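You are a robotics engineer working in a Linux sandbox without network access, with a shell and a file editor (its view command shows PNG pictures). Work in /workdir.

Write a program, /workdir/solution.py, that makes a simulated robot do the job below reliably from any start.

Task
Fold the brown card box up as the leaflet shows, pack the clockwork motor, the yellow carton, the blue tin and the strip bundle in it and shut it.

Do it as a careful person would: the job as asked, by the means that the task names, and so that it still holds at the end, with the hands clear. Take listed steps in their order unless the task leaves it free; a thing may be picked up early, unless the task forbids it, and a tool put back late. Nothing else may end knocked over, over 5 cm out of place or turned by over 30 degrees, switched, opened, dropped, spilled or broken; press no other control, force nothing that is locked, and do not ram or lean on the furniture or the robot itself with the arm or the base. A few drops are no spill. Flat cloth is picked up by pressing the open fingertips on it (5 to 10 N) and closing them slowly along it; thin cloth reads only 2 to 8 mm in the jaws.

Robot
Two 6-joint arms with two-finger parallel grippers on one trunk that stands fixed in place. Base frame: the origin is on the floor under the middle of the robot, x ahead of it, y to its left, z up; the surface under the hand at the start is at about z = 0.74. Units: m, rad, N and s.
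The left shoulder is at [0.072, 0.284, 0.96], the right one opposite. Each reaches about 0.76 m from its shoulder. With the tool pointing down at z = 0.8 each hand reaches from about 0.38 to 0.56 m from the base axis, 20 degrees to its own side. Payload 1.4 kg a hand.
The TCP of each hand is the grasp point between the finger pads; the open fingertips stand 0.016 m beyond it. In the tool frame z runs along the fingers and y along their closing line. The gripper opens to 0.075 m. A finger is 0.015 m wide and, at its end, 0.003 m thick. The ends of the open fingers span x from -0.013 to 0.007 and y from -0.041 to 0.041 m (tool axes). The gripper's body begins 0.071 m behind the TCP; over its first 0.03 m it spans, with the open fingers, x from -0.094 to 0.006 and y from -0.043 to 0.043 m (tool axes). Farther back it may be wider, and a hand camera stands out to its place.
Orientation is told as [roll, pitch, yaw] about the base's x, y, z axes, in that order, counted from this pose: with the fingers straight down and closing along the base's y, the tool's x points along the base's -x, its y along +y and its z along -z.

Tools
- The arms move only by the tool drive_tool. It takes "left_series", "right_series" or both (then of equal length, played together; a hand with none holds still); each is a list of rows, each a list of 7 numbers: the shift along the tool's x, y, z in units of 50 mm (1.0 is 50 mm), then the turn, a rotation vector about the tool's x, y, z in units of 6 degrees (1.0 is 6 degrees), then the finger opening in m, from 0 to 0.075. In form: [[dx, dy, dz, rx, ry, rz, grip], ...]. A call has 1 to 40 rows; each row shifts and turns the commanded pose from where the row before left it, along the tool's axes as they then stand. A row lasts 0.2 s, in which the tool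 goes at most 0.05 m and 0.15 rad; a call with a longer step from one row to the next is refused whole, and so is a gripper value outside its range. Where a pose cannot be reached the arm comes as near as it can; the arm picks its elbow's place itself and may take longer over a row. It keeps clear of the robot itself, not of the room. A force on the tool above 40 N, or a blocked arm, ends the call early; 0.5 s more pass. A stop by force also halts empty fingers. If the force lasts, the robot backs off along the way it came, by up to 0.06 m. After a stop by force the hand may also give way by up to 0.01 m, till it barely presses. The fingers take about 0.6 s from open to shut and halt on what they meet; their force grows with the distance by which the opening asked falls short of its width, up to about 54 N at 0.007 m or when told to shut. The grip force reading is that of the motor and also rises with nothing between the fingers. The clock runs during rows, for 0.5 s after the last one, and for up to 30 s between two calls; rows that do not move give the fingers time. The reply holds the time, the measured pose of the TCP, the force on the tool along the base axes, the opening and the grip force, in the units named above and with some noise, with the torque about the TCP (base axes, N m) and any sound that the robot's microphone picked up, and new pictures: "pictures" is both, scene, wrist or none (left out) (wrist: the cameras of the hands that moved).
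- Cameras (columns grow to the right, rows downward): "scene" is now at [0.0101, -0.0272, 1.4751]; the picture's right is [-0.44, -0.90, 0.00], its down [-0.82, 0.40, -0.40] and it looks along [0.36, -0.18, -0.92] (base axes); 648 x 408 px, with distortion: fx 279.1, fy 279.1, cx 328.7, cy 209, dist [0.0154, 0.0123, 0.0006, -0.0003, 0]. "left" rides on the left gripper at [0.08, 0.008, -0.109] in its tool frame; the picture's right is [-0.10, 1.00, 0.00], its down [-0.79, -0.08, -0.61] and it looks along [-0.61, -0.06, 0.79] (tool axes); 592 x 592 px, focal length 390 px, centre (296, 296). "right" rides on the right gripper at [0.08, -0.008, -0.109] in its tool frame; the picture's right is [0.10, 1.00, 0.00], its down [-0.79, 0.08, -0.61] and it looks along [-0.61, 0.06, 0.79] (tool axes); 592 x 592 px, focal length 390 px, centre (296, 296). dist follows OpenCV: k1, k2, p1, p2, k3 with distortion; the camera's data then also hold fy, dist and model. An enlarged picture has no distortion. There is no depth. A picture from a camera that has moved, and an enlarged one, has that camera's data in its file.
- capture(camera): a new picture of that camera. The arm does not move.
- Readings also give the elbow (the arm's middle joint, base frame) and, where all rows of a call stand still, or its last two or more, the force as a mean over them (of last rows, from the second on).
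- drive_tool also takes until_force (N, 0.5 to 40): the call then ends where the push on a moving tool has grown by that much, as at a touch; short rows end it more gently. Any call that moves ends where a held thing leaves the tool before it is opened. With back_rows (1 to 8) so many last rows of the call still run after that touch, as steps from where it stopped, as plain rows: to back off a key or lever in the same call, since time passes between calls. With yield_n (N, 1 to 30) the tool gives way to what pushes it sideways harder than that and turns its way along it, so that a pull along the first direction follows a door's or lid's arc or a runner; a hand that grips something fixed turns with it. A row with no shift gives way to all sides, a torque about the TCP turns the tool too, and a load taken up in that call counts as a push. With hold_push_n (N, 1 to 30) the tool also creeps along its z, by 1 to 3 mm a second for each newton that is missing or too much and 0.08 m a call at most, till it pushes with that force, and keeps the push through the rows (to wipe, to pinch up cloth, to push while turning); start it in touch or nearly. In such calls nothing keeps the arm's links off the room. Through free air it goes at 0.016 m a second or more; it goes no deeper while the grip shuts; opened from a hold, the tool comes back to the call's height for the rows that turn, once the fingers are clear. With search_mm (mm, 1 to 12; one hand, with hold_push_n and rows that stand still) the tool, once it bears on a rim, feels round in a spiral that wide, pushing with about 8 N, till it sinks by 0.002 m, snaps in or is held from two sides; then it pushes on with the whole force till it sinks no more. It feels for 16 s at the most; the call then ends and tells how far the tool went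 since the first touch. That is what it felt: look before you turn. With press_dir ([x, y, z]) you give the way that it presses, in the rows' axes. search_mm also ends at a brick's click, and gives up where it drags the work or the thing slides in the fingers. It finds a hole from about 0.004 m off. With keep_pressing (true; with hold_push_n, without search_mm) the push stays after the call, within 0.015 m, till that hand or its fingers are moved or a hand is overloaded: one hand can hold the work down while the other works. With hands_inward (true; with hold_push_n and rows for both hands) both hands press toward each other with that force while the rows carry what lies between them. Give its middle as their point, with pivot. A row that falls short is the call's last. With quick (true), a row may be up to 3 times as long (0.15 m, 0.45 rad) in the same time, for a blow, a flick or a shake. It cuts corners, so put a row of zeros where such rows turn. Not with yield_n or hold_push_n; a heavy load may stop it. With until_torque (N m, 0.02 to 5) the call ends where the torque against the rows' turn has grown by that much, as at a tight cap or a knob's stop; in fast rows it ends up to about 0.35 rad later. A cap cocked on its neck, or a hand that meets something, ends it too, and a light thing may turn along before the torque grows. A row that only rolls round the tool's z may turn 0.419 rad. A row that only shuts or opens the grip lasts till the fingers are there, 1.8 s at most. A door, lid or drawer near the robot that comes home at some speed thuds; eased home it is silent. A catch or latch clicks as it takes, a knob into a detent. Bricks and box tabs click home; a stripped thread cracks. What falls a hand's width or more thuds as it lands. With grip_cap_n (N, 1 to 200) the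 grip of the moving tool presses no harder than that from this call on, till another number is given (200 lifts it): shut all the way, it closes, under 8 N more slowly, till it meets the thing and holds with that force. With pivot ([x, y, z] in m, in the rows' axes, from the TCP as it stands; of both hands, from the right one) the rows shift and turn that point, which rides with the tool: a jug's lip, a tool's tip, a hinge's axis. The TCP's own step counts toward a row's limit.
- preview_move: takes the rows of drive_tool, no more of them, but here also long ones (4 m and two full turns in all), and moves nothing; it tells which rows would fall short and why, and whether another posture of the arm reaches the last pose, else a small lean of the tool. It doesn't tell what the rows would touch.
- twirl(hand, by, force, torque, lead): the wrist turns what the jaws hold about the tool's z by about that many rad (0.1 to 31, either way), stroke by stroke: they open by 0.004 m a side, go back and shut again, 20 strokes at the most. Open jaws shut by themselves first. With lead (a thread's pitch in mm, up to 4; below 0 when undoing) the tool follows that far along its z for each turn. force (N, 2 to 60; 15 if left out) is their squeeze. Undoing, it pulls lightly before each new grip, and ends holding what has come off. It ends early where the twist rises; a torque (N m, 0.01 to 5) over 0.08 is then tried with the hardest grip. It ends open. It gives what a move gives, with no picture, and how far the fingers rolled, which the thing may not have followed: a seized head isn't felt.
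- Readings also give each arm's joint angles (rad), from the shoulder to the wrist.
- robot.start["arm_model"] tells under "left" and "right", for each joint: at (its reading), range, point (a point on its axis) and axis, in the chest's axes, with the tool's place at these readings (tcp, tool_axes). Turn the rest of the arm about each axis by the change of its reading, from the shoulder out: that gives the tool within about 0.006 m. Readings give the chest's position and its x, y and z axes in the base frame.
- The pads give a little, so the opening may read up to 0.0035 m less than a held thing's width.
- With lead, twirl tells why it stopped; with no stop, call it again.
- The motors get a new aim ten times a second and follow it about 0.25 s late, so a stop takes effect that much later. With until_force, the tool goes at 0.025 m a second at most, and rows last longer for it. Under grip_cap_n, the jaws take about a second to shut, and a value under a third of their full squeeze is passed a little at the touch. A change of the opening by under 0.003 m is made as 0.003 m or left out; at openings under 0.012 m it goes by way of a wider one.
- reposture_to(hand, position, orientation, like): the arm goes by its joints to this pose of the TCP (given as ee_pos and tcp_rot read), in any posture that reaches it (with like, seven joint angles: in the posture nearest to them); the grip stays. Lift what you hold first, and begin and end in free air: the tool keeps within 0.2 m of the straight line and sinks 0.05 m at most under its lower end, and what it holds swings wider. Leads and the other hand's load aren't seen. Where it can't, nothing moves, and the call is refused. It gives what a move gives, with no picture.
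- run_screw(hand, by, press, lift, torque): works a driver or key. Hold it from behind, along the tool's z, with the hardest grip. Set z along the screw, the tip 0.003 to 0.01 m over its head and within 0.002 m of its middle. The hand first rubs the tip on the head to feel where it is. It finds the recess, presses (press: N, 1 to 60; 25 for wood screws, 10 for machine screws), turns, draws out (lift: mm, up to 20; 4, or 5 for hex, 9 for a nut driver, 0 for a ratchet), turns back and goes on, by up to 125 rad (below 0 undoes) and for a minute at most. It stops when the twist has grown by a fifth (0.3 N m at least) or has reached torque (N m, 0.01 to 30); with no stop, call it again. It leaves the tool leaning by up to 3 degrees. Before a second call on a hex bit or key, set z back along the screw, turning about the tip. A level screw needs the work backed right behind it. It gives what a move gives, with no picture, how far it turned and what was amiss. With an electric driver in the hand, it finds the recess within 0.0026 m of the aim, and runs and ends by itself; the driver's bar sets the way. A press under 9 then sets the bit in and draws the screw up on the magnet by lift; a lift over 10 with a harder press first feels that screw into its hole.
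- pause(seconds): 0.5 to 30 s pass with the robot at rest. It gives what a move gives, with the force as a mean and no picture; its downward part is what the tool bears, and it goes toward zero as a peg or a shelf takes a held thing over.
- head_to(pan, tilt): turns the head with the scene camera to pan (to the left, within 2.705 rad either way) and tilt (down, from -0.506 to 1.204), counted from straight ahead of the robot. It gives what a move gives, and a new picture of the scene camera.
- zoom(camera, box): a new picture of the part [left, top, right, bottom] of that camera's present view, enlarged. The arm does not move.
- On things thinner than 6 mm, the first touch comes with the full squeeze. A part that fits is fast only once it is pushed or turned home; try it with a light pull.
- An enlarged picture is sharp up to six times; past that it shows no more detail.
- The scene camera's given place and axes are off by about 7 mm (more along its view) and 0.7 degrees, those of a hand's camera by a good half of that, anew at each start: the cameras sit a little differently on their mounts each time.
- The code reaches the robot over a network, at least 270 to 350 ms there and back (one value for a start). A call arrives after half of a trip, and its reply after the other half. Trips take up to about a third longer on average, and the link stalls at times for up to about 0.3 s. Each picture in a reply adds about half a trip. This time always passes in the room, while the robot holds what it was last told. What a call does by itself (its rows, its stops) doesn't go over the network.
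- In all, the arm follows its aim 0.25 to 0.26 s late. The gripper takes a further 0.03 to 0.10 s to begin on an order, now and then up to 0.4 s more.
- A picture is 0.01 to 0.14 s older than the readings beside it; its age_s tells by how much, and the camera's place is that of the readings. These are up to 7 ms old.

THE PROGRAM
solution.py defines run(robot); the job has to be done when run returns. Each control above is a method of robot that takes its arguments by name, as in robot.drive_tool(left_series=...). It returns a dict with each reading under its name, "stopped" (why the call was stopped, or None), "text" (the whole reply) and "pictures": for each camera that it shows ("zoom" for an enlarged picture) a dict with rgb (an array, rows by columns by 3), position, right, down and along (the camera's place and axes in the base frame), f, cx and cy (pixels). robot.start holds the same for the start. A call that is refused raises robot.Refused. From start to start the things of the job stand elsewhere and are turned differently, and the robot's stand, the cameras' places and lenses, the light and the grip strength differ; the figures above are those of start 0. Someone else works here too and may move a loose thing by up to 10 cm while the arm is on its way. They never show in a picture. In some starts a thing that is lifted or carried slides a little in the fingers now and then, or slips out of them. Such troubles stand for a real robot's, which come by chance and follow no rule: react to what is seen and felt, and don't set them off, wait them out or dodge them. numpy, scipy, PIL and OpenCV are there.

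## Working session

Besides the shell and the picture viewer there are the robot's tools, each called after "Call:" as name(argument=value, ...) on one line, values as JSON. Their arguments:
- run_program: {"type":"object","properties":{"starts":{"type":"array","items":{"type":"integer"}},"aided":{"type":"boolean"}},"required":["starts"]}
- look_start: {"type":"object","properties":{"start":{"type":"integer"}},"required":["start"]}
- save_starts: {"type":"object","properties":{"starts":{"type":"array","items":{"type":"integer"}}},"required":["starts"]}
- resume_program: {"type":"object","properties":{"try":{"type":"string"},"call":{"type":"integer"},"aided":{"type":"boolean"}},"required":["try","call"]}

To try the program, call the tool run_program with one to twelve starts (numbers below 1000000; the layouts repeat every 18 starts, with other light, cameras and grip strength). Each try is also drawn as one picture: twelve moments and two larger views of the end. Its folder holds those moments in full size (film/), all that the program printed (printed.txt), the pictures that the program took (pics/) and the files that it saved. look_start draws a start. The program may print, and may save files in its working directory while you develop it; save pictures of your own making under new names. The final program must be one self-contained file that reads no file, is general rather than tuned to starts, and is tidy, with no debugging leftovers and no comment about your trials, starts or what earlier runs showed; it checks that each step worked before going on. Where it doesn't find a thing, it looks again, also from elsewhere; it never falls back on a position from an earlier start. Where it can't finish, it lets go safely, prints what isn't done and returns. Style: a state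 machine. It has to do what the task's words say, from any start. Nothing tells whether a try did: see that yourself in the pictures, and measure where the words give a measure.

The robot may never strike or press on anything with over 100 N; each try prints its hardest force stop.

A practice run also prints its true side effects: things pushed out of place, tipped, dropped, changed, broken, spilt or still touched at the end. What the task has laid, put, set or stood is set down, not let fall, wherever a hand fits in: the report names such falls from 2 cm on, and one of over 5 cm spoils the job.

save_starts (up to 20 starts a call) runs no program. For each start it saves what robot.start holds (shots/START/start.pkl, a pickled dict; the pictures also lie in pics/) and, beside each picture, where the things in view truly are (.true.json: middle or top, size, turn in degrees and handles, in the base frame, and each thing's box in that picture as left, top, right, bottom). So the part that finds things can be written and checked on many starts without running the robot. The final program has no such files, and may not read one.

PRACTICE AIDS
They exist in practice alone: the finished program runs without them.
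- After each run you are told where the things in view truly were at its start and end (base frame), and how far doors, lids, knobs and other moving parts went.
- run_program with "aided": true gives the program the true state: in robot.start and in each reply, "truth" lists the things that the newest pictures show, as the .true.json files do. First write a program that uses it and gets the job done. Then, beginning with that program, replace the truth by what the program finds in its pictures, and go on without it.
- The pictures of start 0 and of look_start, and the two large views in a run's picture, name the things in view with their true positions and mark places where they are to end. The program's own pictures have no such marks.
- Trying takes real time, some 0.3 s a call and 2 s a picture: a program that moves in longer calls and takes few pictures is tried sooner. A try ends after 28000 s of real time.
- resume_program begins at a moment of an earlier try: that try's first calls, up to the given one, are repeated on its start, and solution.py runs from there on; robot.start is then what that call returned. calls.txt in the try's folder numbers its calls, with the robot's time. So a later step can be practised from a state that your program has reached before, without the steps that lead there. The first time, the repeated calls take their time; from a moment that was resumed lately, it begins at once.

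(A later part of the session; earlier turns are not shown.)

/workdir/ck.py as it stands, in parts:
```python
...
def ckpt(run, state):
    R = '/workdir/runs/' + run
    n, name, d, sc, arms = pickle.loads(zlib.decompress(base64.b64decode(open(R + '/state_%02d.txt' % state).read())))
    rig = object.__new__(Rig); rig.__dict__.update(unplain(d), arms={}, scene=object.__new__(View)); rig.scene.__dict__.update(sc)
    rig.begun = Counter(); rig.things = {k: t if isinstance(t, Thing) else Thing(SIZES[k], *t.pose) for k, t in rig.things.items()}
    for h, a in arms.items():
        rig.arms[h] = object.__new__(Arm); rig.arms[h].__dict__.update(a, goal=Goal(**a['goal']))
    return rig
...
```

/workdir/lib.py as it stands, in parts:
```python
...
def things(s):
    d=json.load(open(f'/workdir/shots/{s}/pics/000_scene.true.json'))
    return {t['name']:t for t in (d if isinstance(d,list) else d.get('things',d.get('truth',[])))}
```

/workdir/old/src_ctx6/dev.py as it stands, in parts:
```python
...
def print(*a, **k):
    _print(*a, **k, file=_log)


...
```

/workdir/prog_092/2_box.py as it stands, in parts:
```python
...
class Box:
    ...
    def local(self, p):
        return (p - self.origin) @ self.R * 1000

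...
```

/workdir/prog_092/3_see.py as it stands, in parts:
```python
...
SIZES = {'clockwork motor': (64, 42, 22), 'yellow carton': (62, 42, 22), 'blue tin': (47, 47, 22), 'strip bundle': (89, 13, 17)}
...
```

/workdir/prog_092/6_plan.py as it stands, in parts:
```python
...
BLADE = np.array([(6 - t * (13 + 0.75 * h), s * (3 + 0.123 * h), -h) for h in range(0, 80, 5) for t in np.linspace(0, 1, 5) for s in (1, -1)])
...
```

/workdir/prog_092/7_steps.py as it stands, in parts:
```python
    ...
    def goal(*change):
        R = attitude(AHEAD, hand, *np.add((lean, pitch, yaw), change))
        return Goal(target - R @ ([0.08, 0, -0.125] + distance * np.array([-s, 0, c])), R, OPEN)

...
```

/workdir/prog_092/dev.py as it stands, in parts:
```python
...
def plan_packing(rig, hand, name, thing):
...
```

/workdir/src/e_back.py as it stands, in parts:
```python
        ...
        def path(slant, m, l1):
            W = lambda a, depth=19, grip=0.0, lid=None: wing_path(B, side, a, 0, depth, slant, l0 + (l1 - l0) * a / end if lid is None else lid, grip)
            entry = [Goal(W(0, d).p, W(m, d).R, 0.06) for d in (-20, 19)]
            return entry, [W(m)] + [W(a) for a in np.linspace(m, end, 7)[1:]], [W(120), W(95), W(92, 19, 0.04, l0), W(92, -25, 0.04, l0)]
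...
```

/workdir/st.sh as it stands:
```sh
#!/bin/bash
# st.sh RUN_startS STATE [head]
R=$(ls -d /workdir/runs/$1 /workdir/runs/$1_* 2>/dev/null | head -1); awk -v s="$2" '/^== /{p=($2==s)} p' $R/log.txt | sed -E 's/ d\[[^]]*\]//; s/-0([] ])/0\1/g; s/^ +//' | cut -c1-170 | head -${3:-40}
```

```bash
cd /workdir && sed -n 431,892p prog/7_steps.py
```

```text
    def near(*turns):
        over = nudge_strokes(box, 'left', side, start, 35, 5, 13, 0) * int(start < 25)
        return over + ear_strokes(box, 'left', ear, (102, -127), max(10, start - 15), *turns)

    if side == 'near':
        work_on_base(rig, near, ((35, 42, 28), (15, 8, 25, 0), (90, 110)), {ear: 85})
    else:
        far = partial(ear_strokes, box, 'left', ear, (-102, -127), -25 if start < 15 else start - 15)
        work_on_base(rig, far, ((45, 38, 52), (10, 20, 0), (30, 10, 50)), {ear: 85})


def raise_front_wall(rig):
    """Eases the front edge off the table, drags it up till its creases give, scoops it, and stands the wall up."""
    place_blank(rig, 45)
    box = rig.box

    def strokes(pitch):
        def at(y, z, lean, grip, force=FREE):
            return lengthwise(box, 'left', y, z, lean, pitch, grip, force)

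        def rim(y, z, lean=8, force=FREE):
            return lengthwise(box, 'left', y, z, lean, pitch - 15, 0.04, force)

        def drag(angle, lean, push, bears=True):
            c, s = cos_sin(angle)
            force = push * np.array([0, c, -s]) + bears * min(2.5, 0.15 * angle + 0.3) * np.array([0, s, c])
            return rim(-81.5 - 115 * c, 115 * s, lean, force)

        def chain(front, top, grip=0.0, push=0, depth=28):
            _, y, z = box.local(box.folded({'front': front, 'top': top, 'inner': 0}).on('inner', (0, -197 + depth, CARD / 2)))
            c, s = cos_sin(front)
            return at(y, z, 90 - front - top, grip, (0, push * s, push * c))

        catch = Stroke(rim(-207, -2), rim(-191, -2.5), rim(-195, -2.5, force=(0, 6, -1)), pace=0.006, skims=True)
        return [Stroke(rim(-207, 90), rim(-207, 10)), Stroke(rim(-207, 0), lands=True), catch,
                Stroke(drag(4, 8, 6), drag(12, 8, 6), drag(4, 8, 2), rim(-205, 12), rim(-208, 6), pace=0.008), catch,
                Stroke(*[drag(angle, 8 - angle / 5, min(9, 7 + angle / 8)) for angle in (4, 9, 15, 22, 32)], pace=0.01, rest=2),
                Stroke(drag(20, 4, 4, False), drag(10, 4, 1, False), rim(-210, 20), at(-215, 20, 45, 0.05), at(-210, 4.5, 45, 0.05), pace=0.025),
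                Stroke(at(-192, 4.5, 45, 0.05), at(-180, 8, 48, 0.05), at(-168, 16, 48, 0.05), chain(0, 45, 0.05), chain(0, 45),
                       pace=0.01, rest=2, grips=True),
                Stroke(*[chain(front, top, 0, push) for front, top, push in ((15, 40, 4), (35, 35, 4), (60, 30, 3), (80, 25, 2), (87, 25, 2))],
                       pace=0.015),
                Stroke(chain(70, 25), chain(55, 25, 0.04), chain(55, 25, 0.04, depth=-25), pace=0.015)]

    work_on_base(rig, strokes, ((15, 25, 35),), {'front': 90, 'top': 25}, {'front': 46, 'top': 18, 'inner': 0})


def fold_inner_wall(rig):
    """Rolls the inner wall over the ears, pinches it flat low down where that takes least force, and draws its tabs into the slots."""
    box, arm = rig.box, rig.arms['left']
    rolled = 180 if box.angles['front'] > 80 else box.angles['top'] + box.angles['inner']
    _, out, up = box.local(box.on('inner', (0, -197 if rolled < 55 else -180, 0)))

    def at(pitch, y, z, lean, grip, force=FREE):
        return lengthwise(box, 'left', y, z, lean, pitch, grip, force, Y)

    def roll(pitch):
        path = ((55, -120, 90, 20, 0.06, (0, 1, 0)), (55, -85, 95, 15, 0.06, (0, 2, 0)), (55, -58, 86, 10, 0.06, (0, 2, -1)),
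                (75, -44, 70, 5, 0.06, (0, 0, -3)), (100, -42, 56, 5, 0.06, (0, -1, -4)), (180, -43, 42, 0, 0.06, (0, -2, -5)),
                (180, -48, 30, 0, 0.055, (0, -3, -5)), (999, -56, 14, 0, 0.04, (0, 0, -8 * (rolled < 180))))
        start = ((out - 25, up + 40, 25), (out - 15, up - 14, 25)) if rolled < 55 else [(-50 if rolled == 180 else out, max(up, 60) + z, 5)
                                                                                          for z in (50, 10)]
        return [Stroke(*[at(pitch, *k, 0.06) for k in start]),
                *[Stroke(at(pitch, *k), pace=0.012, rest=1, within=0.024) for most, *k in path if rolled < most]]

    def pinch(pitch, push):
        steps = ((-62, 5, 0, 0.028, (0, 0, -push)), (-66, 4, 0, 0.021, (0, 0, -0.7 * push)), (-70, 4, 0, 0.015, (0, 0, -2)), (-76, 4, 0, 0.0))
        return [Stroke(at(pitch, *k), pace=0.012, rest=3) for k in steps]

    def inner_finger(pitch, y, z, force=FREE):
        return at(pitch, y, z, -8, 0.04, force)

    folded = {crease: 90 for crease in ('front', 'top', 'inner', 'near', 'far', 'near front ear', 'far front ear')}
    with base_held(rig, lambda pitch: roll(pitch) + [Stroke(inner_finger(pitch, -62, 14))], ((15, 25, 35),), folded) as (pitch,):
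        perform(rig, 'left', roll(pitch))
        for push in (10, 16, 22):
            play(rig, 'left', pinch(pitch, push))
            if arm.opening < 0.0115:
                break
        else:
            raise Failed('the inner wall does not go flat')
        hold, draw = rig.arms['right'].goal, partial(inner_finger, pitch)
        rig.move({'left': [at(pitch, -67, 6, 0, 0.022), draw(-62, 15), draw(-72, 13)]}, pace=0.015)
        for down in (0, 16):
            rig.move({'left': [draw(-73, 12, (0, -16, -down))], 'right': [hold.but(force=box.R @ [0, 8, -21])]}, pace=0.009, rest=2)
        rig.move({'left': [draw(-70, 12), draw(-62, 15), draw(-62, 100)], 'right': [hold]}, pace=0.02)


def press_tabs(rig):
    """Presses on the top of the wall till its tabs are home; it bears down only once the fingers sit squarely on it."""
    def press(pitch, yaw, z, force=0):
        return finger(rig.box, 'left', (0, -75, z), 0, pitch, yaw, force=(0, 0, -force))

    way = choose(lambda *way: room(rig, 'left', [press(*way, 110), press(*way, 58, 28)]), (0, 10, 20), (90, 70, 110))
    press, late = partial(press, *way), np.zeros(3)
    perform(rig, 'left', [Stroke(press(110), press(72))])
    check_unmoved(rig)
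    for _ in range(3):
        late += (press(58).p - rig.arms['left'].p) * (X + Y)
        rig.move({'left': [press(*k).but(shift=late) for k in ((68,), (58, 6))]}, pace=0.012, rest=1)
        _, aside, sunk = (press(58).p - rig.arms['left'].p) @ rig.box.R * 1000
        if -2.5 < aside < 5 and sunk < 8:
            break
    else:
        raise Failed('the fingers do not come to sit on the wall')
    rig.move({'left': [press(58, 28).but(shift=late)]}, pace=0.01, rest=4)
    rig.move({'left': [press(60), press(85)]})
    park(rig, 'left')
    if rig.clicks == 0:
        raise Failed('the tabs have not clicked into their slots', 'fold the inner wall')


def fold_back_ear(rig, side):
    """The front finger keeps the back wall flat while the hind one nudges the ear over it; then the ear is pushed round."""
    ear = side + ' back ear'
    start = rig.box.angles[ear]

    def strokes(box, slant, *turns):
        over = nudge_strokes(box, 'right', side, start, slant, -11, CARD, 3.5) * int(start < 25)
        return over + ear_strokes(box, 'right', ear, (106 if side == 'near' else -106, 125), max(5, start - 15), *turns)

    work_on_tray(rig, strokes, ((36, 28, 44), (36, 28, 44), (10, 20, 0), (90, 120, 60, 30, 0)), {ear: 92})


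def tuck_ear_in(rig, side):
    """Pushes a back ear in again that has come out, so that the back wall will not jam on it."""
    ear = side + ' back ear'
    strokes = partial(ear_strokes, rig.box, 'right', ear, (125 if side == 'near' else -125, 125), rig.box.angles[ear] - 8, end=104)
    way = choose(lambda *way: room(rig, 'right', key_goals(strokes(*way)), handled=raised_card(rig.box)), (15, 25, 5), *STANCES[1:])
    perform(rig, 'right', strokes(*way))
    rig.box = rig.box.folded({ear: 92})
    park(rig, 'right')


def on_flap(box, slant, back, lid, flap, grip=0.0, depth=18, push=0.0):
    c, s = cos_sin(back + lid)
    return clamp(box.folded({'back': back, 'lid': lid, 'flap': flap}), 'flap', (0, 336 - depth), 1, slant, grip, (0, push * c, push * s))


def raise_back_wall(rig):
    """Drags the lid's end up till the creases give, scoops it, and creases the back wall and the lid by it."""
    def strokes(box, pitch):
        def at(y, z, lean):
            return lengthwise(box, 'right', y, z, lean, pitch, 0.066)

        def rim(y, z, force=FREE):
            return lengthwise(box, 'right', y, z, 8, pitch - 15, 0.04, force)

        def drag(angle, push, bears=True):
            c, s = cos_sin(angle)
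            return rim(81.5 + 252 * c, 252 * s, push * np.array([0, -c, -s]) + bears * min(1.5, 0.1 * angle + 0.3) * np.array([0, -s, c]))

        chain = partial(on_flap, box, -pitch, depth=28)
        return [Stroke(rim(346, 90), rim(346, 10)), Stroke(rim(346, 0), lands=True),
                Stroke(rim(346, -2), rim(330, -2.5), rim(334, -2.5, (0, -4, -1)), pace=0.006, skims=True),
                Stroke(*[drag(angle, min(7, 5 + angle / 10)) for angle in (4, 9, 15, 22, 30, 38)], pace=0.012, rest=4),
                Stroke(drag(25, 3, False), drag(15, 1, False), rim(358, 70), at(358, 70, 45), at(350, 7, 45), pace=0.025),
                Stroke(at(332, 7, 45), at(320, 12, 48), at(308, 25, 50), at(290, 70, 52), chain(25, 12, 0, 0.05), chain(25, 12, 0),
                       pace=0.015, rest=2, grips=True),
                Stroke(chain(40, 8, 0, push=2), chain(55, 4, 0, push=3), chain(70, 0, 0, push=3), chain(88, -4, -12, push=2), pace=0.02, rest=15),
                Stroke(chain(65, 20, 0), chain(45, 45, 0), chain(25, 65, 0), pace=0.02, rest=15),
                Stroke(chain(32, 45, 0), chain(32, 32, 0, 0.05), chain(32, 32, 0, 0.05, depth=-25), pace=0.025)]

    work_on_tray(rig, strokes, ((15, 25, 35),), {'back': 28, 'lid': 27})


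# ---------------------------------------------------------------- folding the lid

LID_WAYS = ((12, 22, 2, 32, -8), (0, 25, 50))


def wing_strokes(side, box, slant, twist, end_slope):
    """Grips a wing from the lid's end and rolls the hand about its crease."""
    s, wing, slope = 1 if side == 'near' else -1, side + ' wing', box.angles['back'] + box.angles['lid']
    start = min(box.angles[wing], 88) * (box.angles[wing] > 25)

    def grasp(angle, depth=19, grip=0.0, rise=None):
        rise = (end_slope - slope) * (angle - start) / (158 - start) if rise is None else rise
        return clamp(box.folded({wing: angle, 'back': box.angles['back'] + rise}), wing, (s * 121, 270 - depth), -s, -s * slant, grip)

    first = max(start, twist)
    return [Stroke(*[grasp(start, depth, 0.06).but(R=grasp(first).R) for depth in (-35, 19)], pace=0.02),
            Stroke(grasp(first), rest=2, grips=True), Stroke(*map(grasp, np.linspace(first, 158, 7)[1:]), pace=0.02, rest=45),
            Stroke(grasp(120), grasp(95), grasp(92, 19, 0.04, 0), grasp(92, -30, 0.04, 0), pace=0.02)]


def flap_strokes(box, slant):
    """Folds the flap only so far that it springs back short of square: its push on the front wall keeps the lid shut."""
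    chain, now = partial(on_flap, box, slant), [box.angles[crease] for crease in ('back', 'lid', 'flap')]
    return [Stroke(chain(*now, 0.06, -30), chain(*now, 0.06), pace=0.02), Stroke(chain(*now), rest=2, grips=True),
            Stroke(*[chain(*k) for k in ((20, 20, 30), (14, 12, 65), (8, 5, 100), (2, 0, 135)) if k[2] > now[2]], pace=0.02, rest=18),
            Stroke(chain(4, 4, 100), chain(8, 8, 80), chain(8, 8, 78, 0.05), chain(8, 8, 78, 0.05, -40), pace=0.02)]


def lid_push(box, pitch, yaw, back, lid, along, lean, force=0.0, gap=0.0):
    return against(box.folded({'back': back, 'lid': lid}), 'lid', (0, 136.7 + along), attitude(box, 'right', lean, pitch, yaw), force, gap)


def lid_strokes(box, pitch, yaw):
    """Gets under the lid, creases the back wall upright so that the wings will clear the ears, and pushes the lid over
    till its flap hangs above the front wall."""
    def wall(back, force, gap=0):
        return against(box.folded({'back': back}), 'back', (0, 128), attitude(box, 'right', 50, pitch, yaw), force, gap)

    push = partial(lid_push, box, pitch, yaw)
    under = [finger(box, 'right', (0, y, z), 50, pitch, yaw) for y, z in ((335, 120), (320, 8), (275, 8))]
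    lift = [push(*k, 50) for k in ((20, 10, 115), (35, 25, 110), (40, 35, 80), (40, 35, 25))]
    over = ((70, 26, 60, 45, 0.5), (90, 30, 62, 42, 1.5), (90, 48, 80, 34, 2.5), (90, 62, 95, 25, 3))
    return [Stroke(*under[:2]), Stroke(under[2], *lift, wall(55, 1), wall(72, 3), wall(90, 5), pace=0.02, rest=20),
            Stroke(wall(75, 1), wall(50, 0, 8), push(45, 24, 60, 48, 0, 8), pace=0.02),
            Stroke(*[push(*k) for k in over], pace=0.012, rest=1)]


def fold_wing(rig, side):
    work_on_tray(rig, partial(wing_strokes, side), ((8, 14), (0, 15, 30), (55, 70, 40)), {side + ' wing': 90})


def fold_flap(rig):
    work_on_tray(rig, flap_strokes, ((-15, -25, -5, -35),), {'back': 4, 'lid': 8, 'flap': 76})


def place_tray(rig):
    """Puts the empty tray where both hands can reach into it and can shut it."""
    def others(box):
        into = [room(rig, hand, [finger(box, hand, (-45, 45 * SIDE[hand], 70), 20, 15, 45)]) for hand in HANDS]
        return min(*into, room(rig, 'left', [finger(box, 'left', (0, y, z), 45, 12, 0) for y, z in ((-102, 3), (-108, 104))]))

    make_room(rig, lid_strokes, LID_WAYS, {}, others)


def shut_lid(rig):
    """The right hand pushes the lid over; the left one backs the tray up, then tucks the flap in behind the front wall."""
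    place_tray(rig)
    box, right = rig.box, rig.arms['right']

    def left(pitch, y, z, force=FREE, lean=45):
        return finger(box, 'left', (0, y, z), lean, pitch, 0, force=force)

    way, stance = arrange(rig, 'right', partial(lid_strokes, box), LID_WAYS,
                          lambda pitch: left(pitch, -95, 0, (0, 0, -12)), ((12, 22, 2, 32),), NOTHING)
    left, push = partial(left, *stance), partial(lid_push, box, *way, 90)
    perform(rig, 'left', [Stroke(left(-104, 90), left(-104, 12), pace=0.025)])
    check_unmoved(rig)
    late = lag(rig, 'left')
    rig.move({'left': [left(-86, 6).but(shift=late), left(-86, 0, (0, 0, -12)).but(shift=late)]}, pace=0.015)
    perform(rig, 'right', lid_strokes(box, *way))
    if right.p[2] > right.goal.p[2] + 0.002 or np.linalg.norm(lag(rig, 'right')) > 0.026:
        raise Failed('a wing does not go into the tray', 'fold the near wing')
    rig.move({'left': [left(-88, 4), left(-105, 30), left(-105, 68)]}, pace=0.02)
    for deeper in (0, 5, 10):
        def tuck(y, z):
            return left(y + deeper, z, (0, 1.5, 0)).but(shift=late)

        rig.move({'left': [left(-108, 104), left(-90, 103)], 'right': [push(62, 95, 25, 3)]}, pace=0.02)
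        late = lag(rig, 'left')
        rig.move({'left': [tuck(-76, 95), tuck(-63, 88)]}, pace=0.01, rest=1)
        for lid, y, z in ((71, -64, 76), (79, -70, 68)):
            rig.move({'left': [tuck(y, z)], 'right': [push(lid, 95, 22, 3.5)]}, pace=0.01, rest=1)
        rig.move({'left': [left(-90, 80), left(-120, 100)], 'right': [push(81, 95, 22, 3.5), push(86, 95, 22, 4)]}, pace=0.015, rest=1)
        if box.local(right.p)[2] < 67:
            break
    else:
        raise Failed('the flap does not go in')
    rig.move({'left': [left(-170, 130, lean=20)], 'right': [push(90, 95, 22, 6)]}, pace=0.015, rest=20)
    rig.box = box.folded({'back': 90, 'lid': 90, 'flap': 88})
    lift_off(rig, 'right')
    park(rig, 'left')


def press_lid(rig):
    """Presses the lid's front down and feels that it lies level with the walls."""
    def press(z, force, *stance):
        return finger(rig.box, 'right', (0, -35, z), *stance, force=(0, 0, -force))

    stance = choose(lambda *stance: room(rig, 'right', [press(130, 0, *stance), press(58, 7, *stance)]), (10, 20, 30), *STANCES[1:])
    perform(rig, 'right', [Stroke(press(130, 0, *stance), press(90, 0, *stance)),
                           Stroke(press(60, 2, *stance), press(57, 7, *stance), pace=0.012, rest=15)])
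    height = rig.box.local(rig.arms['right'].p)[2]
    lift_off(rig, 'right')
    if height > 65:
        raise Failed('the lid does not go right down')
    rig.robot.pause(seconds=4)


# ---------------------------------------------------------------- packing

SQUEEZE = {'clockwork motor': 20, 'yellow carton': 9, 'blue tin': 14, 'strip bundle': 12}
CORNERS = ((-1, 1), (-1, -1), (1, 1), (1, -1))
MIDDLE = np.array([0, 1])
SPOTS = np.mgrid[18:56:3, 18:56:3].reshape(2, -1).T


def in_tray(rig, thing):
    return bool((np.abs(rig.box.local(thing.origin)[:2]) < (85, 75)).all())


def tray_room(rims):
    """The room (mm) that outlines in the tray leave to its ears and to where the wings and the flap come down."""
    x, y = rims[..., 0], rims[..., 1]
    return np.min([np.interp(y, (-62, -48, 44, 62), (86, 80, 80, 86)) - np.abs(x), y + 64, 70 - y], 0).min(-1)


def head_sighting(rig, name):
    found = spot_thing(rig.wide_view(), name, partial(on_table, rig))
    view = found and rig.close_view([found[0] + (x, y, 0) for x in (-0.08, 0.08) for y in (-0.08, 0.08)])
    return found and sighting(rig, view, name)


def find_thing(rig, name):
    """Looks for a thing with the head camera, then again with each arm elsewhere, then with the hands' cameras."""
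    found = head_sighting(rig, name)
    for hand in HANDS:
        if not found:
            travel(rig, hand, Goal((0.33, 0.06 * SIDE[hand], 1.03), attitude(AHEAD, hand, 0, 15, 0), OPEN))
            found = head_sighting(rig, name)
            park(rig, hand)
    for hand in HANDS:
        for x, y in ((0.3, 0.45), (0.3, 0.2), (0.45, 0.1), (0.6, 0.2), (0.55, 0.5)):
            goal = not found and looking_at(rig, hand, np.array([x, SIDE[hand] * y, TABLE]), 20, 10, 0, 0.38, 42)
            if goal:
                travel(rig, hand, goal)
                found = sighting(rig, rig.arms[hand].true_view(rig.hand_view(hand)), name)
        park(rig, hand)
    if not found:
        raise Failed(f'the {name} is not to be seen')
    rig.things[name] = found[0]
    return found[0]


def grasp_of(thing, spin, pitch, lean, along, floor=0.0):
    """A goal for the jaws round a thing, opened 5 mm a side."""
    length, width, height = thing.size
    R = thing.R @ turn(Z, spin) @ turn(Y, pitch) @ turn(X, lean) @ DOWN
    tip = 3 + 7 * abs(cos_sin(pitch)[1]) + 0.3 * max(abs(lean) - 8, 0)
    p = thing.at(along, 0, floor + height / 2) + R[:, 2] * (height / 2 - tip) / 1000 / -R[2, 2] + 0.003 * R[:, 0]
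    return Goal(p, R, min(((length if spin % 180 == 90 else width) + 10) / 1000, OPEN))


def widened(goal):
    return goal.but(grip=min(goal.grip + 0.022, OPEN))


def places_in_tray(rig, size, packed):
    """Places for a thing in the free quarters of the tray, with the room to spare (m). Only the last thing may overstep its quarter."""
    taken = [tuple(np.sign(rig.box.local(thing.origin)[:2] - MIDDLE)) for thing in packed]
    for corner in [corner for corner in CORNERS if corner not in taken]:
        spots = MIDDLE + corner * SPOTS
        for yaw in range(0, 360, 10):
            rims = spots[:, None] + (rim_of(size) @ turn(Z, yaw).T)[:, :2]
            gaps = [thing.distance(rig.box.on('base', rims @ np.eye(2, 3))).min(1) - 1 for thing in packed]
            if len(packed) < len(SIZES) - 1:
                gaps.append(((rims - MIDDLE) * corner).min((1, 2)) + 1)
            spare = np.min([tray_room(rims), *gaps], 0).clip(max=10)
            best = (spare - 0.01 * SPOTS.sum(1)).argmax()
            yield Thing(size, *rig.box.at(*spots[best], 0)[:2], rig.box.pose[2] + yaw), spare[best] / 1000


def resting_place(rig, hand, size, hold, things):
    """A bare spot of the table in easy reach."""
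    avoid = np.vstack([things, card_points(rig.box)])

    def space(x, y, yaw):
        goal = widened(grasp_of(Thing(size, x, y, yaw), *hold))
        return min(room(rig, hand, with_approach(goal), avoid=avoid, load=0.065), x - rig.edge - 0.05, rig.wall - 0.07 - y)

    aside = SIDE[hand] * np.array([0.4, 0.34, 0.46, 0.28, 0.52, 0.22])
    return Thing(size, *choose(space, (0.38, 0.33, 0.43, 0.28, 0.48), aside, range(0, 360, 45)))


def holds_of(size):
    """Ways to hold a thing: spin, pitch, lean and place along it, each with what it costs in sureness."""
    length, width, _ = size
    shifts = (0, length / 2 - 22, 22 - length / 2)
    grips = [(spin, 0, 0) for spin in range(0, 360, 30)] if length == width else [(spin, k, 3e-4 * abs(k)) for spin in (0, 180) for k in shifts]
    grips += [(spin, 0, 0.008) for spin in (90, 270) if width < length < 66]
    return {(spin, pitch, lean, along): cost + 1e-4 * abs(pitch) + 4e-4 * abs(lean)
            for spin, along, cost in grips for pitch in range(-48, 49, 8) for lean in (0, 8, -8) + (16, -16) * (width < 20)}


def plan_packing(rig, hand, name, thing):
    """A way to hold the thing and a goal that sets it down, such that the arm has room at both. If no hold suits both
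    the thing's place and the tray, the goal is on the table, where the thing can be taken anew."""
    others = {other: rig.things[other] for other in rig.things if other != name}
    things, packed = thing_points(others), [other for other in others.values() if in_tray(rig, other)]
    avoid, places = np.vstack([raised_card(rig.box), things]), list(places_in_tray(rig, thing.size, packed))

    def space(goal, enough):
        least = room(rig, hand, [goal, above(goal, 0.08)], avoid=avoid)
        return min(least, enough) - enough + 2 * min(least, 0)

    def best_in_tray(hold):
        goals = [(grasp_of(place, *hold, CARD), spare) for place, spare in places]
        return max(((space(goal, 0.007) + spare - 0.01 + 2 * min(spare, 0), goal) for goal, spare in goals), key=lambda plan: plan[0])

    merits = {hold: space(widened(grasp_of(thing, *hold)), 0.012) - cost for hold, cost in holds_of(thing.size).items()}
    holds = sorted(merits, key=merits.get, reverse=True)[:24]
    least = max(best_in_tray((spin, 0, 0, 0))[0] for spin in (0, 180)) - 0.007
    best = merits[holds[0]] + least - 0.003, holds[0], None
    for hold in holds:
        if merits[hold] > best[0] + 0.001:
            merit, goal = best_in_tray(hold)
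            if merit > least and merits[hold] + merit > best[0]:
                best = merits[hold] + merit, hold, goal
    _, hold, goal = best
    return hold, goal or grasp_of(resting_place(rig, hand, thing.size, hold, things), *hold)


def set_down(rig, hand, goal):
    """Lowers what the hand holds till it stands, and only then opens."""
    shut = goal.but(grip=0.0)
    travel(rig, hand, above(shut, 0.085), load=0.035)
    rig.move({hand: [above(shut, 0.012)]}, pace=0.02, carrying=True)
    rig.move({hand: [shut.but(shift=-0.002 * Z, force=-Z)]}, pace=0.008, rest=1, carrying=True)
    if rig.arms[hand].p[2] > goal.p[2] + 0.03:
        rig.move({hand: [above(shut, 0.085)]}, carrying=True)
        raise Failed('the thing has met something on its way down')
    rig.move({hand: [goal]}, rest=3, grip_cap_n=200)
    rig.move({hand: [above(goal, 0.09)]}, pace=0.025)


def close_look(rig, hand, name):
    """Measures a thing with the camera of the hand over it, which also shows whether it has tipped on to its edge."""
    before, (length, width, height) = rig.things[name], SIZES[name]
    sizes = [SIZES[name]] + [(length, height, width)] * (length > width > height)
    view = rig.arms[hand].true_view(rig.hand_view(hand))
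    found = measure_thing(view, name, sizes, lambda spot: np.linalg.norm(spot - before.origin) < 0.15, rig.box)
    if found is None:
        raise Failed(f'the {name} is no longer there')
    x, y, yaw = found[0].pose
    turned = ((yaw - before.pose[2] + 90) % 180 - 90) * (length != width)
    rig.things[name] = thing = Thing(found[0].size, x, y, before.pose[2] + turned)
    return thing, thing.size == before.size and np.linalg.norm(thing.origin - before.origin) < 0.015 and abs(turned) < 12


def pack(rig, name):
    thing, arm = rig.things[name], rig.arms['left' if rig.things[name].origin[1] > -0.03 else 'right']
    hand = arm.hand
    for _ in range(4):
        hold, put = plan_packing(rig, hand, name, thing)
        travel(rig, hand, above(widened(grasp_of(thing, *hold)), 0.07), rest=1)
        thing, as_expected = close_look(rig, hand, name)
        if as_expected:
            break
    take = grasp_of(thing, *hold, CARD * in_tray(rig, thing))
    rig.move({hand: [above(widened(take), 0.035), widened(take)]}, pace=0.015, rest=2)
    if arm.p[2] > take.p[2] + 0.011:
        raise Failed(f'a finger has landed on the {name}')
    rig.move({hand: [take.but(grip=0.0)]}, rest=6, grip_cap_n=SQUEEZE[name])
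    try:
        rig.move({hand: [above(take, 0.07, grip=0.0)]}, pace=0.02, carrying=True)
        if arm.opening < 0.005:
            raise Failed(f'the jaws did not get the {name}')
        set_down(rig, hand, put)
    except Failed:
        rig.move({hand: [arm.goal.but(grip=0.0)]}, rest=3)
        if arm.opening > 0.005:
            set_down(rig, hand, take)
        raise
    park(rig, hand)
```

```bash
cd /workdir && ./st.sh 092_start100 13 200 | sed -n 80,130p; ls runs/ | tail -14; ls runs/092_start100 | head -30; cat ck.py | head -60; cat prog/dev.py | head -80
```

```text
!FAIL raise the back wall the jaws did not get the card
. 352 l[11 -77 21]e[1 -2 -4]F[0 0 2]o29.3 r[4 267 125]e[0 0 0]F[0 0 0] | 4 -8 3 
choose withdraw [0.06, 0.02, 0] 95 0.0s
. 353 l[27 -74 101]e[1 1 -3]F[0 0 1]o29.3 | 4 -8 3 
~ 354 l[130 -384 290]e[1 -1 0]F[0 0 0]o29.3 | 4 -8 3 
s l -1 1 0 -> 0 1 0
choose withdraw [0.06, 0.02, 0] 49 0.0s
. 356 r[19 314 180]e[-1 0 -1]F[0 0 0] | 4 -8 3 
~ 357 r[44 404 287]e[3 -1 -3]F[0 0 1] | 4 -8 3 
s r -3 1 -3 -> 0 0 -0
look 359 [412. -35. 175.] BW32 LID16 m0 | 0 0 1 BW26 LID22
090_start86
091_start86
092_start100
092_start103
092_start104
092_start106
092_start107
092_start90
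092_start92
092_start94
092_start95
092_start96
092_start97
092_start98
calls.txt
film
film.png
log.txt
pics
printed.txt
solution.py
state_00.txt
state_01.txt
state_02.txt
state_03.txt
state_04.txt
state_05.txt
state_06.txt
state_07.txt
state_08.txt
state_09.txt
state_10.txt
state_11.txt
state_12.txt
state_13.txt
state_14.txt
state_15.txt
state_16.txt
state_17.txt
state_18.txt
state_19.txt
state_20.txt
state_21.txt
state_22.txt
"""load a checkpoint offline: from ck import *; rig = ckpt('066_start2', 4)"""
import glob, os, sys
os.makedirs('/tmp/ck', exist_ok=True)
src = ''.join(open(f).read() for f in sorted(glob.glob('/workdir/prog/[1-8]_*.py')))
exec(src)
import pickle, zlib, base64
np.set_printoptions(precision=3, suppress=True, linewidth=200)
def unplain(v):
    if isinstance(v, tuple) and len(v) == 3 and isinstance(v[0], str) and v[0] == 'Thing': return Thing(v[2], *v[1])
    if isinstance(v, tuple) and len(v) == 3 and isinstance(v[0], str) and v[0] == 'Box': return Box(*v[1], v[2])
    if isinstance(v, dict): return {k: unplain(x) for k, x in v.items()}
    return v
def ckpt(run, state):
    R = '/workdir/runs/' + run
    n, name, d, sc, arms = pickle.loads(zlib.decompress(base64.b64decode(open(R + '/state_%02d.txt' % state).read())))
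    rig = object.__new__(Rig); rig.__dict__.update(unplain(d), arms={}, scene=object.__new__(View)); rig.scene.__dict__.update(sc)
    rig.begun = Counter(); rig.things = {k: t if isinstance(t, Thing) else Thing(SIZES[k], *t.pose) for k, t in rig.things.items()}
    for h, a in arms.items():
        rig.arms[h] = object.__new__(Arm); rig.arms[h].__dict__.update(a, goal=Goal(**a['goal']))
    return rig
import json
from PIL import Image
def pic(path):
    d = json.load(open(path.replace('.png', '.json'))); d['rgb'] = np.array(Image.open(path).convert('RGB')); return d
def sight_at(rig, run, n):
    R = '/workdir/runs/' + run
    view = View(pic('%s/pics/%03d_zoom.png' % (R, n)), rig.gain['scene']).moved(rig.scene_change)
    return Sight(view, Rig.hidden(rig, view), rig.leaflet)
def pic_of(run, call):
    R = '/workdir/runs/' + run
    calls = [int(l.split()[0]) for l in open(R + '/calls.txt') if l.split()[-1] == 'zoom' or ' zoom' in l]
    files = sorted(glob.glob(R + '/pics/*_zoom.png'), key=lambda f: int(os.path.basename(f).split('_')[0]))
    return files[calls.index(call) - (len(calls) - len(files))]
def sight_at(rig, run, call):
    view = View(pic(pic_of(run, call)), rig.gain['scene']).moved(rig.scene_change)
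    return Sight(view, Rig.hidden(rig, view), rig.leaflet)
def state_call(run, state):
    return int(re.search(r'^== %d .* call (\d+)' % state, open('/workdir/runs/%s/log.txt' % run).read(), re.M)[1])


# ================================================================ dev hooks
import pickle, time, zlib, base64, sys, traceback, os
_log = open('log.txt', 'w', buffering=1)
np.set_printoptions(precision=1, suppress=True, linewidth=200)
def log(*a): print(*a, file=_log)
NAMES = {'left side': 'far', 'right side': 'near', 'left front ear': 'far front ear', 'right front ear': 'near front ear', 'front wall': 'front', 'wall top': 'top', 'inner wall': 'inner',
         'left back ear': 'far back ear', 'right back ear': 'near back ear', 'back wall': 'back', 'lid': 'lid', 'left lid wing': 'far wing', 'right lid wing': 'near wing', 'lid flap': 'flap'}
SHORT = {'far': 'FS', 'near': 'NS', 'far front ear': 'FFE', 'near front ear': 'NFE', 'front': 'FW', 'top': 'WT', 'inner': 'IW', 'far back ear': 'FBE', 'near back ear': 'NBE', 'back': 'BW', 'lid': 'LID', 'far wing': 'FWG', 'near wing': 'NWG', 'flap': 'FL'}
f0 = lambda v: ' '.join('%.0f' % x for x in v)
class Counted:
    def __init__(s, robot, n=0): s._r, s.n, s.start, s.Refused = robot, n, robot.start, robot.Refused; s.truth = robot.start.get('truth', []); s.t = 0
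    def __getattr__(s, name):
        def f(**k):
            s.n += 1; r = getattr(s._r, name)(**k)
            s.truth = r.get('truth', s.truth); s.t = r.get('t', s.t)
            return r
        return f
def truth(rig):
    T = {t['name']: t for t in rig.robot.truth}
    if 'brown card box' not in T: return None
    b = T['brown card box']; pose = np.array([*b['centre'][:2], b['yaw'] % 360])
    B = Box(*pose); g = getattr(rig, 'gauge', None)
    if g is not None:
        a, c = g; B = Box(*(c[:2] + turn(Z, c[2] - a[2])[:2, :2] @ (pose[:2] - a[:2])), pose[2] + c[2] - a[2])
    B.seen = {v: T['brown card box ' + k]['now'] for k, v in NAMES.items() if 'brown card box ' + k in T}; B.tilt = b['tilt']; B.raw = pose
    return B
def tline(rig, only=None):
    T = truth(rig)
    if T is None or rig.box is None: return ''
    last = rig.__dict__.setdefault('last', {}); out = []
    for k in SHORT:
        if k in T.seen and (abs(T.seen[k] - last.get(k, 0)) > 1.5 if only is None else k in only): out.append('%s%.0f' % (SHORT[k], T.seen[k])); last[k] = T.seen[k]
    return '| %s %.0f%s %s' % (f0(rig.box.local(T.origin)[:2]), (T.pose[2] - rig.box.pose[2] + 180) % 360 - 180, '/%.0f' % T.tilt if T.tilt else '', ' '.join(out))
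_move = Rig.move
def move(self, tracks, *a, **k):
    who = sys._getframe(1).f_code.co_name
    try: _move(self, tracks, *a, **k)
    finally:
        B = self.box or AHEAD; out = []
        for h in tracks:
            A = self.arms[h]
            out.append('%s[%s]e[%s]F[%s]%s' % (h[0], f0(B.local(A.p)), f0((A.p - A.goal.p) @ B.R * 1000), f0(A.force @ B.R), 'o%.1f' % (A.opening * 1000) if A.opening > 0.0005 else ''))
        log('    ~' if who == 'travel' else '    .', self.robot.n, *out, tline(self))
        for A in self.arms.values():
            if np.linalg.norm(self.reply.get(A.hand + '_ft_force', 0)) > 29: log('  ft', A.hand, self.reply[A.hand + '_ft_force'])
            if np.linalg.norm(A.force + self.reply.get(A.hand + '_ft_force', -A.force)) > 14: log('  !ODD', A.hand, A.force, self.reply[A.hand + '_ft_force'])
        for line in self.reply['text'].split('\n'):
            if line.strip() and not line.startswith(('t:', 'left_', 'right_', 'chest', 'head pan', 'left joints allow', 'right joints allow', 'stops so far', 'truth')): log('  #', line[:170])
Rig.move = move
_settle = Rig.settle
def settle(self, hand):
    A = self.arms[hand]; e0 = A.p - A.goal.p; _settle(self, hand); e = (A.p - A.goal.p) * 1000
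    log('  !sync' if np.abs(np.r_[e, e0 * 1000]).max() > 7 else '    s', hand[0], f0(e0 * 1000), '->', f0(e))
Rig.settle = settle
_drive = Rig.drive
def drive(self, rows, options):
    stop = _drive(self, rows, options)
    if stop and 'left the tool' in stop: log('    stop', list(rows), stop[:60])
    return stop
Rig.drive = drive
_choose = choose
_room = room; WHY = None
def room(rig, hand, goals, other=None, avoid=NOTHING, handled=NOTHING, load=0.0):
    v = _room(rig, hand, goals, other, avoid, handled, load)
    if WHY is not None:
        arm = rig.arms[hand]
        for k, g in enumerate(goals):
            told, (lies, play) = arm.joints_for(g), ik(hand, g.p, g.R); lim = np.minimum(told - Q_LOW, Q_HIGH - told); T, L = capsules(hand, told, g.grip), capsules(hand, lies, g.grip)
            (b, r), (w, z) = beads(L[2:-4]), beads(L[2:], 9)
            d = {'J%d' % (lim.argmin() + 1): .15 * lim.min(), 'play': .15 * play, 'bend': .15 * (told[2] - FORE_BEND - .15), 'body': min(body_clearance(T), body_clearance(L)), 'low': (b[:, 2] - r).min() - TABLE - .005,
                 'wall': rig.wall + .02 - (b[:, 1] + r).max(), 'leaf': (leaflet_distance(rig, w) - z).min(), 'avoid': (cKDTree(avoid).query(w, distance_upper_bound=.09)[0] - z).min(), 'arm': 1 if other is None else clearance(np.vstack([T, L]), other) - .01}
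            n = min(d, key=d.get); WHY.append((d[n], '%s%s@%d' % (hand[0], n, k)))
    return v
def choose(room_of, *ranges, **k):
    global WHY
    t = time.process_time(); r = _choose(room_of, *ranges, **k); WHY = []; m = room_of(*r); who = sys._getframe(1).f_code.co_name + (':' + min(WHY)[1] if WHY and m < 0.004 else ''); WHY = None
    if m < 0.004 or who not in ('travel', 'looking_at'): log('  ' + ('!' if m < 0.002 else ' ') + 'choose', who, r, '%.0f' % (m * 1000), '%.1fs' % (time.process_time() - t))
    return r
```

```bash
cd /workdir && for f in runs/0[789]*/log.txt; do awk -v F=$f '/^== 13 /{on=1;next} /^== /{on=0} on && /look/ && /BW/ {print F, $0}' $f; done | grep -v "BW0 LID" | grep -v "BW[12] LID" | sed 's#runs/##; s#/log.txt##' | awk '{printf "%s %s %s | %s %s\n",$1,$7,$8,$(NF-1),$NF}' | column -c 200 | head -70
```

```text
bash: column: command not found
```

```bash
cd /workdir && for f in runs/0[789]*/log.txt; do awk -v F=$f '/^== 13 /{on=1;next} /^== /{on=0} on && /look/ && /BW/ {print F, $0}' $f; done | grep -v "BW0 LID" | grep -v "BW[12] LID" | sed 's#runs/##; s#/log.txt##; s#_start#_#' | awk '{printf "%s %s %s|%s %s; ",$1,$7,$8,$(NF-1),$NF}' | fold -w 220 | head -40
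```

```text
073_18 BW30 LID14|BW21 LID23; 073_18 BW26 LID19|BW22 LID23; 073_20 BW23 LID27|-0 LID27; 073_21 BW24 LID26|0 LID25; 073_22 BW28 LID28|BW25 LID28; 073_24 BW16 LID35|BW22 LID28; 073_25 BW28 LID23|0 LID25; 073_26 BW23 LID31|
BW23 LID32; 073_27 BW31 LID19|0 LID29; 073_28 BW28 LID22|BW25 LID24; 073_33 BW24 LID19|-5 0; 073_34 BW24 LID27|BW21 LID31; 077_19 BW22 LID27|0 LID26; 077_29 BW26 LID23|BW27 LID21; 077_30 BW28 LID25|1 LID27; 077_32 BW28 L
ID23|BW22 LID30; 077_35 BW19 LID31|BW25 LID22; 077_36 BW22 LID23|-1 LID24; 077_39 BW24 LID27|1 LID31; 077_41 BW23 LID30|-0 LID31; 077_45 BW28 LID23|BW21 LID32; 077_49 BW20 LID31|0 LID28; 077_52 BW19 LID31|-0 LID30; 078_3
8 BW28 LID22|0 LID24; 078_40 BW32 LID15|-2 1; 078_43 BW28 LID23|-0 LID24; 078_46 BW27 LID27|BW29 LID24; 078_54 BW23 LID27|BW21 LID29; 078_67 BW28 LID27|BW28 LID27; 078_70 BW22 LID31|BW22 LID31; 084_72 BW40 LID11|-0 LID28
; 084_72 BW28 LID25|-0 LID28; 084_73 BW24 LID25|1 LID28; 084_74 BW20 LID29|0 LID27; 084_75 BW18 LID31|BW22 LID28; 084_77 BW20 LID26|-1 LID23; 084_78 BW24 LID27|1 LID21; 084_80 BW19 LID30|BW25 LID25; 084_81 BW20 LID30|BW2
2 LID29; 084_83 BW24 LID24|0 LID28; 084_84 BW22 LID31|BW25 LID27; 084_86 BW23 LID27|-0 LID27; 084_87 BW22 LID31|0 LID24; 092_100 BW36 LID12|BW26 LID23; 092_100 BW36 LID12|BW26 LID23; 092_100 BW32 LID16|BW26 LID22; 092_10
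3 BW20 LID39|BW29 LID28; 092_104 BW28 LID23|-0 LID27; 092_106 BW20 LID31|BW22 LID29; 092_107 BW24 LID27|BW25 LID26; 092_90 BW28 LID23|0 LID21; 092_92 BW29 LID20|0 LID25; 092_94 BW32 LID15|-2 1; 092_95 BW28 LID19|0 LID27;
 092_96 BW28 LID23|BW28 LID21; 092_97 BW24 LID27|-1 LID23; 092_98 BW24 LID27|BW24 LID27; 
```

```bash
cd /workdir && sed -n 80,162p prog/dev.py; cat > /tmp/t1.py <<'E'
import sys; sys.path.insert(0,'/workdir')
from ck import *
def wall_room(box, goal):
    blades = BLADE + np.sign(BLADE) * Y * 500 * goal.grip
    x, y, z = box.local(goal.p + blades @ goal.R.T / 1000).T
    return np.maximum(z - 56, np.minimum(88 - np.abs(x), 74 - np.abs(y))).min() / 1000
import glob,os
for R in sorted(glob.glob('/workdir/runs/092_*')):
    run=os.path.basename(R); out=[]
    for st,name in zip((18,19,20,21),SIZES):
        rig=ckpt(run,st); th=rig.things.get(name)
        if th is None: continue
        hand='left' if th.origin[1]>-0.03 else 'right'
        hold,put=plan_packing(rig,hand,name,th)
        out.append('%s %.0f'%(hold[1:3], 1000*wall_room(rig.box,put)) if (abs(rig.box.local(put.p)[:2])<90).all() else 'table')
    print(run,out)
E
python3 /tmp/t1.py
```

```text
    return r
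_look = look
def look(rig, *groups):
    t = time.process_time(); a = _look(rig, *groups); names = [n for g in groups for n in g]
    log('  look', rig.robot.n, np.round(rig.box.pose * [1000, 1000, 1]), ' '.join('%s%.0f' % (SHORT[n], a[n]) for n in names), 'm%.0f' % (100 * MIS[0]), tline(rig, names))
    return a
MIS = [0]; _misfit = Sight.misfit
def misfit(self, box): MIS[0] = _misfit(self, box); return MIS[0]
Sight.misfit = misfit
_cu = check_unmoved
def check_unmoved(rig):
    try: _cu(rig)
    finally:
        if MIS[0] > 0.05: log('  !unmoved m%.0f' % (100 * MIS[0]))
_cal = calibrate
def calibrate(rig, box, shots):
    B = _cal(rig, box, shots); rig.gauge = None; T = truth(rig)
    if T: rig.gauge = (T.raw, B.pose)
    if len(shots) > 1: log('  cal', ''.join((s[0] or 'h')[0] for s in shots), T and (B.pose - T.raw) * [1000, 1000, 1], [(np.degrees(a.offset).round(1), (a.mount[:3] * 1000).round(1)) for a in rig.arms.values()])
    return B
_td = Rig.touch_down
def touch_down(self, hand, goal):
    _td(self, hand, goal); log('    bias', hand, round(self.arms[hand].bias[2] * 1000, 1))
Rig.touch_down = touch_down
_pp = plan_packing; PLACE = []
def true_thing(rig, name):
    T = {t['name']: t for t in rig.robot.truth}.get(name)
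    return T and Box(*T['centre'][:2], T['yaw'])
def plan_packing(rig, hand, name, thing):
    t = time.process_time(); hold, put = _pp(rig, hand, name, thing)
    av = np.vstack([raised_card(rig.box), thing_points({o: p for o, p in rig.things.items() if o != name})])
    m = [room(rig, hand, [g, above(g, .08)], avoid=av) * 1000 for g in (widened(grasp_of(thing, *hold)), put)]
    g = grasp_of(Thing(thing.size, 0, 0, 0), *hold); M = put.R @ g.R.T; place = Thing(thing.size, *(put.p - M @ g.p)[:2], np.degrees(np.arctan2(M[1, 0], M[0, 0])))
    PLACE[:] = [place]
    log('  ' + ('!' if min(m) < 2 or not in_tray(rig, place) else ' ') + 'pack', hand, np.round(thing.pose * [1000, 1000, 1]), hold, 'to', f0(rig.box.local(place.origin)[:2]), round(place.pose[2] - rig.box.pose[2]) % 180,
        'spare %.0f/%.0f' % (tray_room(rig.box.local(place.rim())), min([99] + [t.distance(place.rim()).min() for o, t in rig.things.items() if o != name])), 'room', f0(m), '%.1fs' % (time.process_time() - t))
    return hold, put
_mt = measure_thing; RIG = []
def measure_thing(view, name, sizes, plausible, box):
    r = _mt(view, name, sizes, plausible, box); T = RIG and true_thing(RIG[0], name)
    if r: log('    seen', 'head' if view.position[2] > 1.3 else 'hand', name.split()[1], f0(box.local(r[0].origin)[:2]), round(r[0].pose[2] - box.pose[2]) % 180, 's%.2f' % r[1] + ' !EDGE' * (r[0].size != SIZES[name]),
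              *(['err', f0((r[0].origin - T.origin)[:2] * 1000), round((r[0].pose[2] - T.pose[2] + 90) % 180 - 90)] if T else []))
    return r
def plain(v):
    if isinstance(v, Thing): return ('Thing', v.pose, v.size)
    if isinstance(v, Box): return ('Box', v.pose, v.angles)
    if isinstance(v, dict): return {k: plain(x) for k, x in v.items()}
    return v
def unplain(v):
    if isinstance(v, tuple) and len(v) == 3 and isinstance(v[0], str) and v[0] == 'Thing': return Thing(v[2], *v[1])
    if isinstance(v, tuple) and len(v) == 3 and isinstance(v[0], str) and v[0] == 'Box': return Box(*v[1], v[2])
    if isinstance(v, dict): return {k: unplain(x) for k, x in v.items()}
    return v
def save(rig, name):
    d = plain({k: v for k, v in rig.__dict__.items() if k not in ('robot', 'reply', 'arms', 'scene')})
    arms = {h: dict(a.__dict__, goal=a.goal.__dict__) for h, a in rig.arms.items()}
    open('state_%02d.txt' % list(STATES).index(name), 'w').write(base64.b64encode(zlib.compress(pickle.dumps((rig.robot.n, name, d, dict(rig.scene.__dict__, rgb=None), arms)))).decode())
def load(robot, text):
    n, name, d, sc, arms = pickle.loads(zlib.decompress(base64.b64decode(text)))
    rig = object.__new__(Rig); rig.misfit = 0; rig.__dict__.update(unplain(d), robot=Counted(robot, n), reply=robot.start, arms={}, scene=object.__new__(View)); rig.scene.__dict__.update(sc)
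    rig.begun = Counter(); rig.things = {k: t if isinstance(t, Thing) else Thing(SIZES[k], *t.pose) for k, t in rig.things.items()}
    for h, a in arms.items():
        rig.arms[h] = object.__new__(Arm); rig.arms[h].__dict__.update(a, goal=Goal(**a['goal']))
    return rig, name
class Stop(Exception): pass
SEEN = set()
def hooked(i, name, st):
    def reached(rig, tries):
        RIG[:] = [rig]
        if name not in SEEN:
            SEEN.add(name); save(rig, name); log('== %d %s call %d t%.0f' % (i, name, rig.robot.n, rig.robot.t))
            if i == 1: log('  room: edge %.3f wall %.2f leaflet' % (rig.edge, rig.wall), rig.leaflet.pose.round(3).tolist(), {k.split()[1]: np.round(v.pose * [1000, 1000, 1]).tolist() for k, v in rig.things.items()})
            if i >= UNTIL: raise Stop()
        return st.reached(rig, tries)
    def act(rig):
        try: st.act(rig)
        except Exception as e: log('  !FAIL', name, str(e)[:200]); raise
    return State(reached, act, st.then)
STATES.update({n: hooked(i, n, s) for i, (n, s) in enumerate(STATES.items())})
def run(robot):
    try: work(*(load(robot, STATE) if STATE else (Rig(Counted(robot)), 'survey'))); log('== end')
    except Stop: pass
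    except Exception: log('  !EXC', *[l for l in traceback.format_exc().split('\n') if l.strip(' ^~')][-7:])
092_start100 ['(-24, -8) 13', '(-8, 0) 7', '(-8, 0) 5', '(-16, 0) 19']
092_start103 ['(8, 0) 7', '(-8, -8) 10', '(0, 0) 3', '(24, -16) -23']
092_start104 ['(-32, 8) 5', '(-32, 8) 8', '(0, 0) 10', '(-8, 0) 15']
092_start106 ['(0, 0) 7', '(-16, 0) 7', '(0, 0) 10', '(24, 16) -9']
092_start107 ['(0, 0) 7', '(-8, -8) 10', '(0, 0) 0', '(-24, 0) 20']
092_start90 ['(16, 0) 5', '(-16, -8) 13', '(8, 0) 1', '(-24, 0) 23']
092_start92 ['(-32, 8) 5', '(-40, -8) 1', '(-8, 0) 5', '(-8, 0) 12']
092_start94 ['(0, 0) 7', '(-24, 0) 7', '(0, 0) 16', '(-16, 0) 15']
092_start95 ['(-32, 0) 6', '(-16, 0) 7', '(0, 0) -1', '(-8, 0) 12']
092_start96 ['(-16, 0) 7', '(-24, 0) 7', '(0, 0) 10', '(-8, 0) 19']
092_start97 ['(-24, 0) 7', '(-40, 0) 5', '(0, 0) 15', '(-16, 0) 23']
092_start98 ['(0, 0) 7', '(-8, 0) 7', '(-8, 0) 5', '(8, 0) 28']
```

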